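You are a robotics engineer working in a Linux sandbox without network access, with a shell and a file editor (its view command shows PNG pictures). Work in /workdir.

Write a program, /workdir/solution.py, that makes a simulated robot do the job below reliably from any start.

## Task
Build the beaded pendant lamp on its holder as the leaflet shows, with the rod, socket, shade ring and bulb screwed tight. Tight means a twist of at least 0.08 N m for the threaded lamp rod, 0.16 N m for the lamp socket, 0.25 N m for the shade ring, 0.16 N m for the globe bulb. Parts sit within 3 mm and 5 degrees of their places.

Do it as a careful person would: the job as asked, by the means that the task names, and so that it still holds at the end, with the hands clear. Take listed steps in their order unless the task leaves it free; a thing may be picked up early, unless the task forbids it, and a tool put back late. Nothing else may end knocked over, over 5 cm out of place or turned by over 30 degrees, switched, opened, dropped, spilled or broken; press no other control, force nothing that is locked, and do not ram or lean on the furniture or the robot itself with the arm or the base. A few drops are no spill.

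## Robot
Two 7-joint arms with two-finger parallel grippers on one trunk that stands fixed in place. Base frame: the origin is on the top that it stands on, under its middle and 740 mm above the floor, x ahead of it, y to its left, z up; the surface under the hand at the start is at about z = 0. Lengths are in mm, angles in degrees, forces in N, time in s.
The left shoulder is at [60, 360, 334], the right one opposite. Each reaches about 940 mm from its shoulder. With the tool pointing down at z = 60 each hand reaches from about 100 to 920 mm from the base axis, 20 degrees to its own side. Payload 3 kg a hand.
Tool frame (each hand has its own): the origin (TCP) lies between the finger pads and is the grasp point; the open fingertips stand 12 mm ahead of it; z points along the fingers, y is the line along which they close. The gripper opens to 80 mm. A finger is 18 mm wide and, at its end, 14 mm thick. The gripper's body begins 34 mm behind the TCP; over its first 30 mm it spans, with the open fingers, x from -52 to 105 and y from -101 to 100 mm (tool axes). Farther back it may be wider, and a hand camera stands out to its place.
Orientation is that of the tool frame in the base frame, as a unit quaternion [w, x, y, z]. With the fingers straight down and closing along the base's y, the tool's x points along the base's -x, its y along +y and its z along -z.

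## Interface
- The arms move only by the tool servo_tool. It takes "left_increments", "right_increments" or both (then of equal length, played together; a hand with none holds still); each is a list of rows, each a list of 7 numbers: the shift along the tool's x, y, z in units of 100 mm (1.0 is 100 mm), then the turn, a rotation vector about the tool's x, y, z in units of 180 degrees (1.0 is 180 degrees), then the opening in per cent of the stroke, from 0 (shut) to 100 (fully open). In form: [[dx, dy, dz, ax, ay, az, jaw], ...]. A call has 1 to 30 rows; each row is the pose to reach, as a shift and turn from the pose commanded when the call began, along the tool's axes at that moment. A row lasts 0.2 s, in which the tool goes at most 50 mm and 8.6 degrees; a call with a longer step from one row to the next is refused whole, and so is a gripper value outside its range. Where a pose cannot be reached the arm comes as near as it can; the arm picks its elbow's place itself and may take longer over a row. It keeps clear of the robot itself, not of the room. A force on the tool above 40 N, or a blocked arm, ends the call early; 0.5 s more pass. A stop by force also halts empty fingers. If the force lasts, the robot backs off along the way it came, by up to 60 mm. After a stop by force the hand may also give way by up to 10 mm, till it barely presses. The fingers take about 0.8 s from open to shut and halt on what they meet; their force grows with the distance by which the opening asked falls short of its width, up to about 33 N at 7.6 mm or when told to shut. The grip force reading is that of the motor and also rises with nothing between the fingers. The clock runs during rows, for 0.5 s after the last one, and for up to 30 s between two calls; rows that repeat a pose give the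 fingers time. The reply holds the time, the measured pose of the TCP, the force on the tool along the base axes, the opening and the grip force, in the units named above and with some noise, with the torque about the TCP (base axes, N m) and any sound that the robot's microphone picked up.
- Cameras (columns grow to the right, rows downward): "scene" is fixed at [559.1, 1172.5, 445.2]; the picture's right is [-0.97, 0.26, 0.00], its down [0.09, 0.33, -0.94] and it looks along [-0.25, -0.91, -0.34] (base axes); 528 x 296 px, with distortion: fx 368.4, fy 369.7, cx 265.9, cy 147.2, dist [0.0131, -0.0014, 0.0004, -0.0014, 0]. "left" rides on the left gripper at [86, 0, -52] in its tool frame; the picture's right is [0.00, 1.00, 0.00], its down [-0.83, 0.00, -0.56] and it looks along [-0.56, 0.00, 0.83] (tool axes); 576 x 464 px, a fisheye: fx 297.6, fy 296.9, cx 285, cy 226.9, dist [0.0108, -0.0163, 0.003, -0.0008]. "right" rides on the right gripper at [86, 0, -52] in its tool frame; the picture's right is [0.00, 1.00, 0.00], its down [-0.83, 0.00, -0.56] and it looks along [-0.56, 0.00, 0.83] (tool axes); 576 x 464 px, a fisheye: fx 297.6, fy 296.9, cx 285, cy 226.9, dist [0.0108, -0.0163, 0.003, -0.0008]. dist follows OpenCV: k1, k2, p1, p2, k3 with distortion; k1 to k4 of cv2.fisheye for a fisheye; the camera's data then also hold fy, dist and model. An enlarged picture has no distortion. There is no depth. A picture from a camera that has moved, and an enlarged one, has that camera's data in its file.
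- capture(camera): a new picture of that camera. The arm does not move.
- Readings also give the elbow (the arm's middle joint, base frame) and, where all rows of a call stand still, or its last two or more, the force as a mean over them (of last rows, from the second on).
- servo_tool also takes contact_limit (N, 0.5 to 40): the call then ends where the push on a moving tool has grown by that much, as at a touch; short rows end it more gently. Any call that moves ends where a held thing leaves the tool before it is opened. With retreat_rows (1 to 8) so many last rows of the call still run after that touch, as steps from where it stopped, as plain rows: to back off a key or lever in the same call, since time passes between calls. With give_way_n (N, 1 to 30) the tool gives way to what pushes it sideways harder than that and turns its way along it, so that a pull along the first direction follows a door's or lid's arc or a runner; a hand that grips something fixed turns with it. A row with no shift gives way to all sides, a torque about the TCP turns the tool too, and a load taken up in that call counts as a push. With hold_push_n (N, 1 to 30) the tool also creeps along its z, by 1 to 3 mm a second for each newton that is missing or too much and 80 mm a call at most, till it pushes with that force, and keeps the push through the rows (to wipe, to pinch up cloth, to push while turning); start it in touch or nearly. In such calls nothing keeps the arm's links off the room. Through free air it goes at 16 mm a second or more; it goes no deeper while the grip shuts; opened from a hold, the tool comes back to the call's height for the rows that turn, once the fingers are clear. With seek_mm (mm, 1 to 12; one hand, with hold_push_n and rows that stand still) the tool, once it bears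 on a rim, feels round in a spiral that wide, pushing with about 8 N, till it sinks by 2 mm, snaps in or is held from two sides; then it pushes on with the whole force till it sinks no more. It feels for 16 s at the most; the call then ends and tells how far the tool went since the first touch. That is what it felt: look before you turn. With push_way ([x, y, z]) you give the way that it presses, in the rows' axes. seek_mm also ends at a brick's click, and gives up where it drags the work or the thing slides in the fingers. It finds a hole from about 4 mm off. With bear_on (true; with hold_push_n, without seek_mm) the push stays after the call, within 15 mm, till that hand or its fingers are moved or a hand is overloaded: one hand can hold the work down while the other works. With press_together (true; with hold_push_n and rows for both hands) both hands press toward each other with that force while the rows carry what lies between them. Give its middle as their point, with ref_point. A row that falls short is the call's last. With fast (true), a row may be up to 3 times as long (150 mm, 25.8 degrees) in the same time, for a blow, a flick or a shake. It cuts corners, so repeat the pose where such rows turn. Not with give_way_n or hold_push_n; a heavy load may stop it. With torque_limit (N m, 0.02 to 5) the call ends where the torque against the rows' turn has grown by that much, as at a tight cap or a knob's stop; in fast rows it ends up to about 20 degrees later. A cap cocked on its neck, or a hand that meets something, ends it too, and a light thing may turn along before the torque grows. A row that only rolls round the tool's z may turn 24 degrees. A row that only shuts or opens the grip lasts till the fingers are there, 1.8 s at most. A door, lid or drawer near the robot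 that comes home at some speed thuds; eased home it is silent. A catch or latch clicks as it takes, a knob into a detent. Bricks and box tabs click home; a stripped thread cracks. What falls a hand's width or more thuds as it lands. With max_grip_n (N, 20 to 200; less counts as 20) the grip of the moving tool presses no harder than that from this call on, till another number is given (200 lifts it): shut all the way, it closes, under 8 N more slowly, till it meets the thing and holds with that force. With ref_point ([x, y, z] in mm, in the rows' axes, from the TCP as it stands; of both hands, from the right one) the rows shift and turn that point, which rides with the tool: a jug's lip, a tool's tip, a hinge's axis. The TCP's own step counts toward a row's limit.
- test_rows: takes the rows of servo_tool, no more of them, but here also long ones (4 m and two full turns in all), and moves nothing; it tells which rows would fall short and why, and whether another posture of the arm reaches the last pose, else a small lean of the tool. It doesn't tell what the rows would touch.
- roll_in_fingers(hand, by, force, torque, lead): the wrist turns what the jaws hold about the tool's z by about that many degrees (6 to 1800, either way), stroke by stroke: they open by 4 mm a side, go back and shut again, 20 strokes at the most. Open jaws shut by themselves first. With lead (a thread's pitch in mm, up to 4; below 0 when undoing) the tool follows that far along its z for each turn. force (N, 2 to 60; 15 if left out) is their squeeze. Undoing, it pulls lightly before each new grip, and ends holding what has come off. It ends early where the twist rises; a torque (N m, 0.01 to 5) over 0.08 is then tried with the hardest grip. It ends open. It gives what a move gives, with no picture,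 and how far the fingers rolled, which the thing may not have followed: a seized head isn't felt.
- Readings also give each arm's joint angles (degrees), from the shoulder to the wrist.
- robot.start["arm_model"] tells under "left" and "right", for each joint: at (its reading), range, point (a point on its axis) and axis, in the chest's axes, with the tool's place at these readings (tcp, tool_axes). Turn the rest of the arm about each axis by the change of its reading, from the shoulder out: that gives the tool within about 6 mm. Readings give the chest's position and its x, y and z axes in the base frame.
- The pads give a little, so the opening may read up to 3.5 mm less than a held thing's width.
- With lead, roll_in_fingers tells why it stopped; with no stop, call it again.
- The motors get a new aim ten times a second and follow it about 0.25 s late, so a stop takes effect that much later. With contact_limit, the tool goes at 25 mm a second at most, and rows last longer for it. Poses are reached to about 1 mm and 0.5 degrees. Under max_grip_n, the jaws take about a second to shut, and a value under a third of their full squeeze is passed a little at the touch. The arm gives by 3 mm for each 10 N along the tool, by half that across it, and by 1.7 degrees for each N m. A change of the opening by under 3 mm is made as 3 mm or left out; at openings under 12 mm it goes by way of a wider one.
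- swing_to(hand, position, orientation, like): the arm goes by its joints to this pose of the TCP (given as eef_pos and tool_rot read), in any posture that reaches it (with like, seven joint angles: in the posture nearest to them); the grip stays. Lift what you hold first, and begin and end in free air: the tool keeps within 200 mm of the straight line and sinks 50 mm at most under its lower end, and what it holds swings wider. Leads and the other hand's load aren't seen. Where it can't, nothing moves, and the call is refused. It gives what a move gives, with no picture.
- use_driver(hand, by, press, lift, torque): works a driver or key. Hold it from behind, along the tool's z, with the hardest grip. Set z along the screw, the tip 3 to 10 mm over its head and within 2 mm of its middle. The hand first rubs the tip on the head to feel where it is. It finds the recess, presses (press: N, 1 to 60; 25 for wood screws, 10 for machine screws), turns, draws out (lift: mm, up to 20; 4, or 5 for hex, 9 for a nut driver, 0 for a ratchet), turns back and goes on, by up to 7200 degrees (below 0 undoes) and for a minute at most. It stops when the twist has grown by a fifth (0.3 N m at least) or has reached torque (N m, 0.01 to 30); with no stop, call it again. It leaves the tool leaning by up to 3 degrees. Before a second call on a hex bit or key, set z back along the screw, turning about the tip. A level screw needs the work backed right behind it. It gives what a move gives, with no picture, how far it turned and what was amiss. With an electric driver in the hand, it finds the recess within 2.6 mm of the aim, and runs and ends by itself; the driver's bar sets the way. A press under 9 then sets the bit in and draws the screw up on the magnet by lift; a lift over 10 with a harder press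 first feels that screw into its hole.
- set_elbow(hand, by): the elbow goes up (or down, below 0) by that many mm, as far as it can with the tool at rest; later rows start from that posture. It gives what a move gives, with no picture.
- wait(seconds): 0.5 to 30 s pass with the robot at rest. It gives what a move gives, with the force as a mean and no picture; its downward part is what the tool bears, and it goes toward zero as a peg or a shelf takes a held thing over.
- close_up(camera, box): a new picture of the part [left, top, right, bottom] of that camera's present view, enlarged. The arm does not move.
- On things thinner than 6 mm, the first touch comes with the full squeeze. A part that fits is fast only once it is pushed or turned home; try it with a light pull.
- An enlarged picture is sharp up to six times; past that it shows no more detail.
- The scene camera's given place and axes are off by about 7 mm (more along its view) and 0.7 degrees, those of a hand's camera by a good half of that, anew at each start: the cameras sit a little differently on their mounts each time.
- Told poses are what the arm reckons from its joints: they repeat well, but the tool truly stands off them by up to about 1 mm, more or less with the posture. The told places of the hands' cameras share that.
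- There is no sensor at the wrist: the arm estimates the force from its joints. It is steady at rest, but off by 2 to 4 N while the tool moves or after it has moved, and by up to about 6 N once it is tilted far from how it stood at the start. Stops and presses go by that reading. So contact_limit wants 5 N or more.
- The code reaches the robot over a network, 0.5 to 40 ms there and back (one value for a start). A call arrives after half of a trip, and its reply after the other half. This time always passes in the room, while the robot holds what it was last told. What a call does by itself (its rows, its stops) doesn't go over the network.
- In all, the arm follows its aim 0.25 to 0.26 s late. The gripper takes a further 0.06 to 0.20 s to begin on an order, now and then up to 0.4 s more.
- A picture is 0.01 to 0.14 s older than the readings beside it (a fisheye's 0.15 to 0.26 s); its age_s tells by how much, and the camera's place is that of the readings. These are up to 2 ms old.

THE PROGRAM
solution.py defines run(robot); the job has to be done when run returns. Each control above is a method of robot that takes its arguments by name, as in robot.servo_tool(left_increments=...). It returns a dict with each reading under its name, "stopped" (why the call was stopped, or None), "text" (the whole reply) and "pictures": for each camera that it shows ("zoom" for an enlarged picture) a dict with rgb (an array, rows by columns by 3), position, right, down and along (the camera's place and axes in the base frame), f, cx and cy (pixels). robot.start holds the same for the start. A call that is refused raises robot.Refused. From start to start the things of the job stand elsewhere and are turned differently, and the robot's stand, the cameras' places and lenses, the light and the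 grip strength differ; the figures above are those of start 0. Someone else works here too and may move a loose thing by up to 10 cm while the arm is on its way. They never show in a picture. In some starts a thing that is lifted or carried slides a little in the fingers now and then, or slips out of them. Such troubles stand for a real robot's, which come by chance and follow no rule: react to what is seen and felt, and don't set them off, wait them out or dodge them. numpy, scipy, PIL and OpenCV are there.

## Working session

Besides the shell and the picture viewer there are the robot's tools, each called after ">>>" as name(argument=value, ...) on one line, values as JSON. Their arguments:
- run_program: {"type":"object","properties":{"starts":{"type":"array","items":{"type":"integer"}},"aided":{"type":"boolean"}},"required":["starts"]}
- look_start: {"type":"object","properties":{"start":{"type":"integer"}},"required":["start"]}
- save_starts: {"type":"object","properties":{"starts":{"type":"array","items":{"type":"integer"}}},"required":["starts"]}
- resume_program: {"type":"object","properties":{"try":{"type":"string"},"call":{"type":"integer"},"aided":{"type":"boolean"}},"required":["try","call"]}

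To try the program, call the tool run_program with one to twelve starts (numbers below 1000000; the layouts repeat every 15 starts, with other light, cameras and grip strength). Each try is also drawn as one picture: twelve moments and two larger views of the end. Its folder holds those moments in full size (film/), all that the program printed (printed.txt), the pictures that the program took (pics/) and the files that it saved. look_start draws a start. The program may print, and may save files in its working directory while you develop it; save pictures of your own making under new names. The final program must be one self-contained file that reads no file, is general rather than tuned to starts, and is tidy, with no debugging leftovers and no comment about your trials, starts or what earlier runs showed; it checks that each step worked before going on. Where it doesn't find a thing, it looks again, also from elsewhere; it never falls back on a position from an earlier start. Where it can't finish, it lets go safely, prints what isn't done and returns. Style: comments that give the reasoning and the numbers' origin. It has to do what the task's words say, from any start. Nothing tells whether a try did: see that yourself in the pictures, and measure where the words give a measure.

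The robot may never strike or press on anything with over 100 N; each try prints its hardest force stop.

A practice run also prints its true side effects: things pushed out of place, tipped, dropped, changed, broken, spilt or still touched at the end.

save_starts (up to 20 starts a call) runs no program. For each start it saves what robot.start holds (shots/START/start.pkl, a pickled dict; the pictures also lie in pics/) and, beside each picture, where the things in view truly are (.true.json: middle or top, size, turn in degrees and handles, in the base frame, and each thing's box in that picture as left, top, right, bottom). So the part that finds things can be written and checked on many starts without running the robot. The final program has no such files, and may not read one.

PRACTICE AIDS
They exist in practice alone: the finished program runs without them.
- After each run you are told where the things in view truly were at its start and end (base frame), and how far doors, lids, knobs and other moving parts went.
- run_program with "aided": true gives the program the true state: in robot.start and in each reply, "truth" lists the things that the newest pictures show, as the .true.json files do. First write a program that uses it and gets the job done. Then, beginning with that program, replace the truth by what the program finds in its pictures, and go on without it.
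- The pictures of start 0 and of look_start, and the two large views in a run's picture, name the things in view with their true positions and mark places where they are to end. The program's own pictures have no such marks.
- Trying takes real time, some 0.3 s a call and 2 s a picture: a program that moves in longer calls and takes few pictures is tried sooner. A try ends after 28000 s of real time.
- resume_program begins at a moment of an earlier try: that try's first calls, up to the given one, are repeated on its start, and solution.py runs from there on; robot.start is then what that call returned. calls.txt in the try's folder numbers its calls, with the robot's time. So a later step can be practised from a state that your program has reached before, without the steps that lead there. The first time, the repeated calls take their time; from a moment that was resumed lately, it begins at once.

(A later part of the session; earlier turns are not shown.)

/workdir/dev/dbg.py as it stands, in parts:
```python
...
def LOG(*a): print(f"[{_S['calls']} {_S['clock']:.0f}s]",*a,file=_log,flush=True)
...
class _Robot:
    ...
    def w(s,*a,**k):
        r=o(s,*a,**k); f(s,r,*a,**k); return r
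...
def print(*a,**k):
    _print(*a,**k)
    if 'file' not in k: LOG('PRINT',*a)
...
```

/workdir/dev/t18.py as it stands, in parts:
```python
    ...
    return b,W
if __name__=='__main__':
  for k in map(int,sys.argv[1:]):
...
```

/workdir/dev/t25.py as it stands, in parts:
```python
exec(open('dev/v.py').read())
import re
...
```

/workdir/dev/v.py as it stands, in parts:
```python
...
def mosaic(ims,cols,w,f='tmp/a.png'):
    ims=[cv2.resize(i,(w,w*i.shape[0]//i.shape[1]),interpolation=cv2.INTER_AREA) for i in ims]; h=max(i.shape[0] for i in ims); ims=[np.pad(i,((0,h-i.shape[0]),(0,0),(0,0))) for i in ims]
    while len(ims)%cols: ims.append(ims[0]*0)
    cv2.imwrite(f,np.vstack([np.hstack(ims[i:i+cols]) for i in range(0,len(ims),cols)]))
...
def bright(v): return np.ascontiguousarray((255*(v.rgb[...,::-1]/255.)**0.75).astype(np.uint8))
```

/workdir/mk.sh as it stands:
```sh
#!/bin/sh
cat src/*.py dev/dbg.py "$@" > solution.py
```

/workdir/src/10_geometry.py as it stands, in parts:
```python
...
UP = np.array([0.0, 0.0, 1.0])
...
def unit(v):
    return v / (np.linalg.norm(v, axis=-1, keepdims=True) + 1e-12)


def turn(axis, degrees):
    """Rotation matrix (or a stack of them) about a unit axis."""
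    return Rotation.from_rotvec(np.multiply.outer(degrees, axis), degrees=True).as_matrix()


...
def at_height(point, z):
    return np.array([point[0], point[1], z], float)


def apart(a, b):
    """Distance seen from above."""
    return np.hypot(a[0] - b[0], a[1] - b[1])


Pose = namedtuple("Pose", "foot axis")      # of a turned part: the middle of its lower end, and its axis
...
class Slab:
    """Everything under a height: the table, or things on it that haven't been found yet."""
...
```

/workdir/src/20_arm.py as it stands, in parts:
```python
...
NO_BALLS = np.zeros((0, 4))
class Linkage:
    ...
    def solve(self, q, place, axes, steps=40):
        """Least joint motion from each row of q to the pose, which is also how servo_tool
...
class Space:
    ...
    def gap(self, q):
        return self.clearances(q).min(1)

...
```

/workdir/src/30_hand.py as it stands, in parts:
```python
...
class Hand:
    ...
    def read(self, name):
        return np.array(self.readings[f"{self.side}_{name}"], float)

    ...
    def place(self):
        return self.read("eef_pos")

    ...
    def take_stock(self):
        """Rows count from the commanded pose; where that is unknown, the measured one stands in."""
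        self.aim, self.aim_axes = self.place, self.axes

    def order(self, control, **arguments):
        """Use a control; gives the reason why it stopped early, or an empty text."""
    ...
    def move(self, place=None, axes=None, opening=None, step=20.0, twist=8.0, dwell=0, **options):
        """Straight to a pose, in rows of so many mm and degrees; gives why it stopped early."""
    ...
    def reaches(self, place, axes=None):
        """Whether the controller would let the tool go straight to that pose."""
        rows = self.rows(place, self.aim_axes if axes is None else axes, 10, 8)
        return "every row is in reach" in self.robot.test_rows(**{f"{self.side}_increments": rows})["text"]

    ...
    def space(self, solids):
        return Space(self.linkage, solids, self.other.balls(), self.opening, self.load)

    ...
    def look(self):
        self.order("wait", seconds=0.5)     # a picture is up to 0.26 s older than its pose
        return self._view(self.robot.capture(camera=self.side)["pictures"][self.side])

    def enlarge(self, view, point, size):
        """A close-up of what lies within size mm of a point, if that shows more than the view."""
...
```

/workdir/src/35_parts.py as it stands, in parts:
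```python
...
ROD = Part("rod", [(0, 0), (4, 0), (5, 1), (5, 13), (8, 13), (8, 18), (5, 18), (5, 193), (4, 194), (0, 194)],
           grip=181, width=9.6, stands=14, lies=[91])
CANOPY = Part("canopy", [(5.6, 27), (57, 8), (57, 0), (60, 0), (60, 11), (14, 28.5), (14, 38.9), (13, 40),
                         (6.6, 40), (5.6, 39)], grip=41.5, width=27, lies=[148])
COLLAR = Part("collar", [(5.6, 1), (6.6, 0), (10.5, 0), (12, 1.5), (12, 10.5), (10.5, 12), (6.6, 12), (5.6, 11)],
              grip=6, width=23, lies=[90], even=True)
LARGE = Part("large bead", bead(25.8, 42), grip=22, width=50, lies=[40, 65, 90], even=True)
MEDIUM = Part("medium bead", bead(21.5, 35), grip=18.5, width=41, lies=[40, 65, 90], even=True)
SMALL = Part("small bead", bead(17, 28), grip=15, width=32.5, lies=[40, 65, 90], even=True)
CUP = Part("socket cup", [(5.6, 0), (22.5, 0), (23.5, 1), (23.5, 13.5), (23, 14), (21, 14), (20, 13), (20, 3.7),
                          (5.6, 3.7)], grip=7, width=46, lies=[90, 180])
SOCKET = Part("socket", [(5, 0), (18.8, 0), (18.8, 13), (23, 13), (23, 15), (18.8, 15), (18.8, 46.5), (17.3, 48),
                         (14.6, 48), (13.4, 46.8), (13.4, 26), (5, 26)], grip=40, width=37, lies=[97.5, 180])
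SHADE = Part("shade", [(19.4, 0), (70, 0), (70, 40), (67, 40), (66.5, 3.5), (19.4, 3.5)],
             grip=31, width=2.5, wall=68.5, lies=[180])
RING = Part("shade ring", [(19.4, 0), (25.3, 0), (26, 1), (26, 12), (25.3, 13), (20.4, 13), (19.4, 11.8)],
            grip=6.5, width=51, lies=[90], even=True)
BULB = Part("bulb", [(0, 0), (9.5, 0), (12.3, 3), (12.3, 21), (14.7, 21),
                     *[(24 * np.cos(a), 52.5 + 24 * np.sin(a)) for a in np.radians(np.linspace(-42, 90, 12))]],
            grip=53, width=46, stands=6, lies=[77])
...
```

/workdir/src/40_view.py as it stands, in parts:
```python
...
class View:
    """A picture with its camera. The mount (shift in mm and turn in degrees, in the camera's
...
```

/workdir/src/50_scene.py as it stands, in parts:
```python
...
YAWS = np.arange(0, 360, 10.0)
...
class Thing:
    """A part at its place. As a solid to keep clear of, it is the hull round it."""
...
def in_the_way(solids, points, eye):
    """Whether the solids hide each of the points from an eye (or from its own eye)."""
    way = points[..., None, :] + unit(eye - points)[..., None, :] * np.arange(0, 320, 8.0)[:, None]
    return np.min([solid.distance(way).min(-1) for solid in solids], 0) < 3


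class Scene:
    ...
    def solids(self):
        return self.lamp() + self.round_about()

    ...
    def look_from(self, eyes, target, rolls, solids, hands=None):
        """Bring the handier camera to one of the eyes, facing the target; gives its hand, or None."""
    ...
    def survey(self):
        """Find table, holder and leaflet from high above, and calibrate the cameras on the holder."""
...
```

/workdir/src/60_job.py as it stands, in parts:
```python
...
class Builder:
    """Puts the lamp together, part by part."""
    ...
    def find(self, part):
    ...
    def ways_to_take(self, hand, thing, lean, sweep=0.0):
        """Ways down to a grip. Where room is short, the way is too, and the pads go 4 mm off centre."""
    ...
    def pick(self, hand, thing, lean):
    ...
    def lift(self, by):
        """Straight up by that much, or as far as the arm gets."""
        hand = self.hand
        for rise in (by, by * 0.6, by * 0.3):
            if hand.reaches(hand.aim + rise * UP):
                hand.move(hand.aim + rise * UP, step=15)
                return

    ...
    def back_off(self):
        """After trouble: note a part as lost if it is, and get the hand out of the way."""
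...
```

```bash
cd /workdir && cat > dev/e35.py <<'E'

NAME={ROD:'threaded lamp rod',CANOPY:'pendant canopy',COLLAR:'brass collar',LARGE:'large ribbed bead',MEDIUM:'medium ribbed bead',SMALL:'small ribbed bead',CUP:'socket cup',SOCKET:'lamp socket',SHADE:'drum shade',RING:'shade ring',BULB:'globe bulb'}
_V2=View.__init__
def _vi2(s,p,*a): _V2(s,p,*a); s.raw=p
View.__init__=_vi2
def drop(b,mode,rng):
    h=b.hand; R=h.aim_axes; wide=min(100,(h.width+7)/.8); rows=[]
    if mode=='A':
        k=rng.integers(1,4)
        rows=[[*(R.T@(15*i*UP)/100).tolist(),0,0,0,0 if i<k else wide] for i in range(1,6)]
    else:
        h.move(h.aim+(60 if mode=='B' else 45)*UP,step=15)
        if mode=='C':
            for a in (45,-30,30):
                ax=h.aim_axes@turn([0,1,0],a)
                if h.reaches(h.aim,ax) and h.space(b.scene.solids()).gap(h.linkage.solve(h.joints,h.aim,ax)[0])[0]>0: h.move(axes=ax); break
            rows=[[0,0,0,0,0,0,wide]]*3
        else:
            way=unit(at_height(b.scene.holder-h.aim,0))*.8+UP; k=rng.integers(1,3); tw=rng.normal(0,2,3)
            n=3 if apart(b.scene.holder,h.aim)>200 else 1
            rows=[[*(h.aim_axes.T@(30*(min(i,n)*way+max(i-n,0)*UP))/100).tolist(),*(tw*i/180).tolist(),0 if i<k else wide] for i in range(1,4)]
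    try: h.order('servo_tool',**{h.side+'_increments':rows})
    except Trouble: pass
    h.take_stock(); h.opening=wide*.8; b.part=None; h.load=NO_BALLS
def run(robot):
    robot=_Robot(robot); b=Builder(robot); sc=b.scene; data=[]; rng=np.random.default_rng(int(abs(b.hand.place[0]*10)))
    sc.survey(); b.find(ROD); lift=b.lift
    things=sorted(sc.loose,key=lambda t:[ROD,BULB,SOCKET,CUP,LARGE,MEDIUM,SMALL,COLLAR,RING,SHADE,CANOPY].index(t.part))
    try:
      for thing in things:
        part=thing.part
        for mode in {CANOPY:'',SHADE:'B',RING:'B',COLLAR:'BC',ROD:'AAB',BULB:'AAB'}.get(part,'BBC'):
            try:
                opts=[(w[0].cost+abs(l)/3,h,l) for l in (0,-15,40) for h in b.hands for w in [b.ways_to_take(h,thing,l)] if w]
                if not opts: break
                _,h,l=min(opts,key=lambda o:o[0]); b.lift=lambda by:None
                b.pick(h,thing,l); was=h.place; drop(b,mode,rng); b.lift=lift; b.lift(80)
            except Trouble as t:
                LOG('trouble',t); b.lift=lift; b.back_off(); break
            robot.wait(seconds=3); T=robot.capture(camera='scene')['truth']+robot.capture(camera=h.side)['truth']
            known=[t for t in sc.loose if t.part is part]
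            T=[t for t in T if t['name']==NAME[part] and all(apart(t['centre'],k.middle)>8 for k in known)]
            if not T: print(part.name,mode,'not seen'); break
            t=min(T,key=lambda t:apart(t['centre'],was)); c=np.array(t['centre']); print(part.name,mode,'moved',round(apart(c,was)),c,'tilt',t['tilt'])
            upright=t['tilt']<3 or part.even and t['tilt']>177
            if not upright or c[2]>part.stands+part.height/2+2 or rng.random()<.25 or part in (ROD,BULB):
              for slant in (10,30):
                target=at_height(c+rng.normal(0,35,3),0); eyes=target+420*turn(UP,YAWS[::3])@turn([0,1,0],slant)@UP
                eyes=eyes[~in_the_way(sc.solids()+sc.robot,target+20*UP,eyes)]
                g=len(eyes) and sc.look_from(eyes,target,YAWS[::3],sc.solids()+[Slab(220)])
                if g:
                    v=g.look(); tr=_S['truth']; z=g.enlarge(v,c+at_height(rng.normal(0,5,3),0),110 if part is ROD else 1.3*part.radius+35)
                    data.append(dict(name=part.name,mode=mode,truth=t,all=tr,full=v.raw,zoom=z.raw,mount=g.mount,top=g.top_colour,balls=v.robot_balls,was=was))
            thing=Thing(part,Pose(c-part.height/2*UP,UP)); sc.loose.append(thing)
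            if not upright: break
    finally:
        pickle.dump(dict(data=data,holder=sc.holder,board=sc.board.axes,fixed=[(f.middle,f.axes,f.half) for f in sc.fixed],top=sc.top),open('drops.pkl','wb'))
E
./mk.sh dev/e35.py; python -c "import solution"
```

```text
(no output)
```

>>> run_program(starts=[1,10,12,14], aided=true)

```text
start 1: the program ran to its end; ended at 708 s after 619 calls; force stops 0; side effects: none; picture: runs/040_start1/film.png
truly, at the start (base frame, mm): pendant canopy middle [388.0, 480.0, 20.0], turned -80.0 degrees; brass collar middle [212.0, 157.0, 6.0], turned -63.0 degrees; large ribbed bead middle [356.0, 319.0, 21.0], turned -107.0 degrees; brass collar middle [220.0, 243.0, 6.0], turned -52.0 degrees; medium ribbed bead middle [211.0, 497.0, 18.0], turned -79.0 degrees; brass collar middle [296.0, 186.0, 6.0], turned -113.0 degrees; small ribbed bead middle [220.0, 385.0, 14.0], turned -76.0 degrees; socket cup middle [251.0, -178.0, 7.0], turned -102.0 degrees; drum shade middle [441.0, -190.0, 20.0], turned -90.0 degrees; threaded lamp rod middle [400.0, -314.0, 111.0], turned -90.0 degrees; lamp socket middle [325.0, -138.0, 24.0], turned -95.0 degrees; shade ring middle [290.0, -330.0, 7.0], turned -113.0 degrees; globe bulb middle [400.0, -372.0, 44.0], turned -90.0 degrees; leaflet middle [567.0, 124.0, 133.0], turned -89.0 degrees
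truly, at the end (base frame, mm): 
rod A moved 2 [ 400. -314.  111.] tilt 0
rod A moved 2 [ 400. -314.  111.] tilt 0
rod B moved 110 [ 468. -401.   20.] tilt 99
bulb A moved 3 [ 399. -372.   44.] tilt 0
bulb A moved 4 [ 400. -372.   44.] tilt 0
bulb B moved 24 [ 392. -345.   47.] tilt 76
socket B moved 83 [ 251. -179.   32.] tilt 104
large bead B moved 95 [264. 297.  24.] tilt 145
medium bead B moved 57 [268. 490.  18.] tilt 180
medium bead B moved 73 [321. 439.  18.] tilt 0
medium bead C moved 8 [325. 443.  20.] tilt 16
small bead B moved 40 [204. 422.  14.] tilt 180
small bead B moved 72 [150. 467.  14.] tilt 180
small bead C moved 32 [149. 503.  14.] tilt 0
collar B moved 20 [219. 137.   6.] tilt 0
collar C moved 29 [219. 107.   6.] tilt 0
collar B moved 22 [227. 222.  12.] tilt 90
collar B not seen
shade ring B not seen
shade B not seen

start 10: the program ran to its end; ended at 671 s after 601 calls; force stops 0; side effects: none; picture: runs/040_start10/film.png
truly, at the start (base frame, mm): pendant canopy middle [416.0, 483.0, 20.0], turned -100.0 degrees; brass collar middle [382.0, 125.0, 6.0], turned -81.0 degrees; large ribbed bead middle [218.0, 329.0, 21.0], turned -92.0 degrees; brass collar middle [209.0, 250.0, 6.0], turned -121.0 degrees; medium ribbed bead middle [264.0, 463.0, 18.0], turned -80.0 degrees; brass collar middle [272.0, 208.0, 6.0], turned -86.0 degrees; small ribbed bead middle [378.0, 303.0, 14.0], turned -64.0 degrees; socket cup middle [207.0, -105.0, 7.0], turned -114.0 degrees; drum shade middle [471.0, -159.0, 20.0], turned -83.0 degrees; threaded lamp rod middle [400.0, -314.0, 111.0], turned -90.0 degrees; lamp socket middle [264.0, -225.0, 24.0], turned -67.0 degrees; shade ring middle [274.0, -317.0, 7.0], turned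 -72.0 degrees; globe bulb middle [400.0, -372.0, 44.0], turned -90.0 degrees; leaflet middle [570.0, 149.0, 133.0], turned -89.0 degrees
truly, at the end (base frame, mm): 
rod A moved 2 [ 400. -313.  111.] tilt 0
rod A moved 0 [ 399. -313.  111.] tilt 0
rod B moved 132 [ 364. -187.    6.] tilt 91
bulb A moved 4 [ 401. -371.   44.] tilt 0
bulb A moved 2 [ 400. -371.   44.] tilt 0
bulb B moved 25 [ 416. -386.   44.] tilt 76
socket B moved 151 [ 115. -248.   24.] tilt 0
socket cup B moved 2 [ 207. -103.    7.] tilt 0
socket cup B moved 3 [ 206. -100.    7.] tilt 0
socket cup C moved 16 [208. -84.  16.] tilt 26
large bead B moved 163 [359. 251.  21.] tilt 0
large bead B moved 59 [335. 197.  26.] tilt 78
medium bead B moved 212 [443. 350.  18.] tilt 180
medium bead B moved 61 [387. 370.  18.] tilt 0
medium bead C moved 9 [394. 379.  18.] tilt 0
small bead B not seen
collar B not seen
collar B not seen
collar B not seen
shade ring B not seen
shade B not seen

start 12: the program ran to its end; ended at 610 s after 549 calls; force stops 0; side effects: none; picture: runs/040_start12/film.png
truly, at the start (base frame, mm): pendant canopy middle [466.0, 463.0, 20.0], turned -58.0 degrees; brass collar middle [282.0, 119.0, 6.0], turned -106.0 degrees; large ribbed bead middle [364.0, 314.0, 21.0], turned -121.0 degrees; brass collar middle [237.0, 263.0, 6.0], turned -91.0 degrees; medium ribbed bead middle [286.0, 511.0, 18.0], turned -124.0 degrees; brass collar middle [341.0, 137.0, 6.0], turned -117.0 degrees; small ribbed bead middle [314.0, 406.0, 14.0], turned -78.0 degrees; socket cup middle [308.0, -144.0, 7.0], turned -65.0 degrees; drum shade middle [444.0, -183.0, 20.0], turned -75.0 degrees; threaded lamp rod middle [400.0, -314.0, 111.0], turned -90.0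 degrees; lamp socket middle [164.0, -218.0, 24.0], turned -62.0 degrees; shade ring middle [290.0, -301.0, 7.0], turned -107.0 degrees; globe bulb middle [400.0, -372.0, 44.0], turned -90.0 degrees; leaflet middle [532.0, 144.0, 133.0], turned -94.0 degrees
truly, at the end (base frame, mm): 
rod A moved 2 [ 400. -315.  111.] tilt 0
rod A moved 3 [ 400. -314.  111.] tilt 0
rod B moved 114 [ 471. -402.    6.] tilt 91
bulb A moved 6 [ 400. -372.   44.] tilt 0
bulb A moved 7 [ 395. -375.   45.] tilt 11
socket B moved 14 [ 168. -205.   24.] tilt 0
socket B moved 199 [ 353. -136.   24.] tilt 0
socket C moved 85 [380. -56.  21.] tilt 98
socket cup B moved 3 [ 306. -142.    7.] tilt 0
socket cup B moved 26 [ 294. -119.    7.] tilt 0
socket cup C moved 29 [292. -90.   7.] tilt 0
large bead B moved 6 [362. 308.  21.] tilt 0
large bead B moved 6 [360. 302.  21.] tilt 0
large bead C moved 14 [373. 299.  21.] tilt 0
medium bead B not seen
small bead B not seen
collar B not seen
collar B not seen
shade ring B not seen
shade B not seen

start 14: the program ran to its end; ended at 627 s after 572 calls; force stops 0; side effects: none; picture: runs/040_start14/film.png
truly, at the start (base frame, mm): pendant canopy middle [410.0, 456.0, 20.0], turned -84.0 degrees; brass collar middle [129.0, 93.0, 6.0], turned -85.0 degrees; large ribbed bead middle [282.0, 322.0, 21.0], turned -91.0 degrees; brass collar middle [176.0, 255.0, 6.0], turned -110.0 degrees; brass collar middle [241.0, 124.0, 6.0], turned -118.0 degrees; small ribbed bead middle [288.0, 434.0, 14.0], turned -91.0 degrees; socket cup middle [245.0, -157.0, 7.0], turned -101.0 degrees; drum shade middle [464.0, -178.0, 20.0], turned -84.0 degrees; threaded lamp rod middle [400.0, -314.0, 111.0], turned -90.0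 degrees; lamp socket middle [326.0, -216.0, 24.0], turned -74.0 degrees; shade ring middle [313.0, -286.0, 7.0], turned -91.0 degrees; globe bulb middle [400.0, -372.0, 44.0], turned -90.0 degrees; leaflet middle [542.0, 132.0, 133.0], turned -95.0 degrees
truly, at the end (base frame, mm): 
rod A moved 1 [ 400. -314.  111.] tilt 0
rod A moved 0 [ 400. -314.  111.] tilt 0
rod B moved 124 [ 365. -195.    6.] tilt 91
bulb A moved 11 [ 390. -374.   51.] tilt 21
socket B moved 162 [413. -80.  22.] tilt 98
socket cup B moved 24 [ 247. -132.    7.] tilt 0
socket cup B moved 31 [ 253. -100.    7.] tilt 0
socket cup C moved 36 [ 252. -134.    7.] tilt 0
large bead B moved 16 [281. 307.  21.] tilt 0
large bead B moved 169 [231. 145.  21.] tilt 0
large bead C moved 12 [232. 133.  23.] tilt 37
medium bead B moved 38 [158. 507.  18.] tilt 180
medium bead B moved 44 [148. 465.  21.] tilt 90
small bead B not seen
collar B not seen
shade ring B not seen
shade B not seen
```

```bash
cd /workdir; tail -12 runs/040_start12/log.txt | cut -c1-200; ls runs/040_start12/pics | wc -l; ls runs/040_start12/pics | tail -4
```

```text
[485 531s]    sight close_in collar pic 485 0.85 [281.  119.3   0.5] d [-0.  -1.9  0.4] tilt 0.0 ('brass collar', [282.0, 119.0, 6.0], 0)
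[495 544s] PRINT collar B not seen
[499 549s]  come_to right (22, array([340.9, 136.6,  13.4]), array([ 57.,  36.,   3., 120.,  -4.,  24.,  11.]), 'off', 1) 
[502 550s]    sight close_in collar pic 502 0.91 [340.1 136.7   0. ] d [-0.8  0.   0.2] tilt 0.0 ('brass collar', [341.0, 137.0, 6.0], 0)
[504 554s]    servo_tool right [340.0, 137.1, 24.4] w 38.6 F [-0.3, 0.2, 2.7] stopped in row 12 (right hand): the force on the tool changed by as much as was asked; the commanded pose now    
[505 556s] trouble the fingers met something on their way down
[516 572s]  come_to left (21, array([ 289.7, -300.9,   13.7]), array([64., 53.,  8., 87., -9., 41., 48.]), 'off', 1) 
[519 573s]    sight close_in shade ring pic 519 0.86 [ 288.2 -301.3    0.5] d [-1.5 -0.4  0.3] tilt 0.0 ('shade ring', [290.0, -301.0, 7.0], 0)
[529 586s] PRINT shade ring B not seen
[535 595s]  come_to left (15, array([ 376.5, -196.8,   30.9]), array([ 54.,  42.,   6., 105.,  -8.,  34., -13.]), 'off', 1) 
[538 596s]    sight close_in shade pic 538 0.78 [ 443.  -183.6   -0.1] d [-0.5 -1.   0.1] tilt 0.0 ('drum shade', [445.0, -184.0, 20.0], 0)
[549 610s] PRINT shade B not seen
296
589_scene.json
589_scene.png
590_left.json
590_left.png
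```

View /workdir/runs/040_start12/film.png

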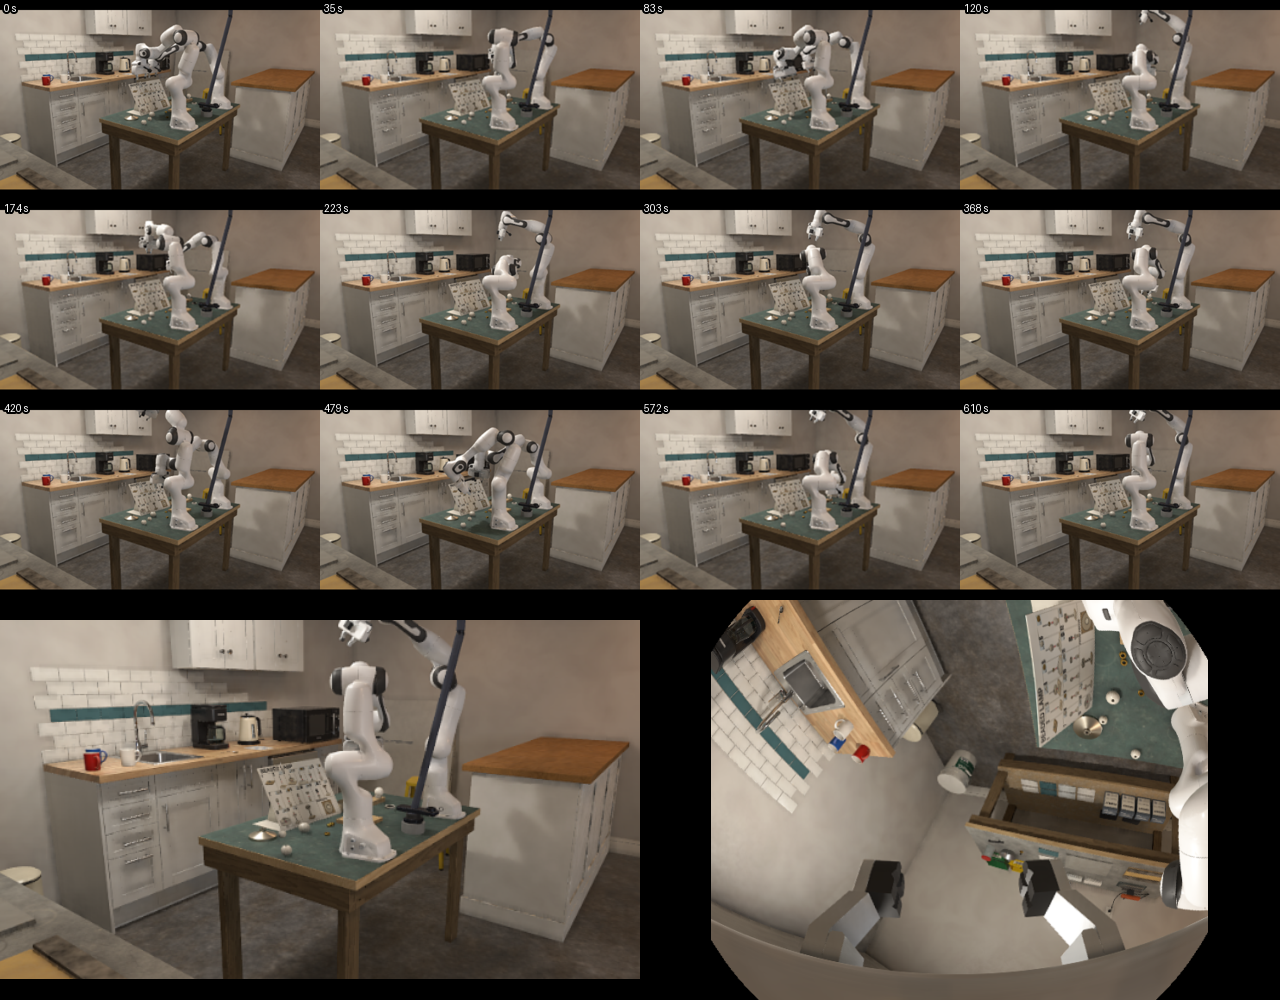

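```bash
cd /workdir && cat > dev/t26.py <<'E'
exec(open('dev/v.py').read())
D=[]
for k in (1,10,12,14):
    P=pickle.load(open(f'runs/040_start{k}/drops.pkl','rb'))
    for d in P['data']: d['k']=k; d['P']=P; D.append(d)
if __name__=='__main__' and 'show' in sys.argv:
  ims=[]
  for i,d in enumerate(D):
    if 3<d['truth']['tilt']<177:
        im=bright(View(d['zoom'],d['mount'])); cv2.putText(im,f"{i} {d['name']} {d['truth']['tilt']}",(10,50),0,1.5,(0,0,255),3); ims.append(im)
  print(len(D),len(ims)); mosaic(ims,8,220)
E
python dev/t26.py show
```

```text
53 24
```

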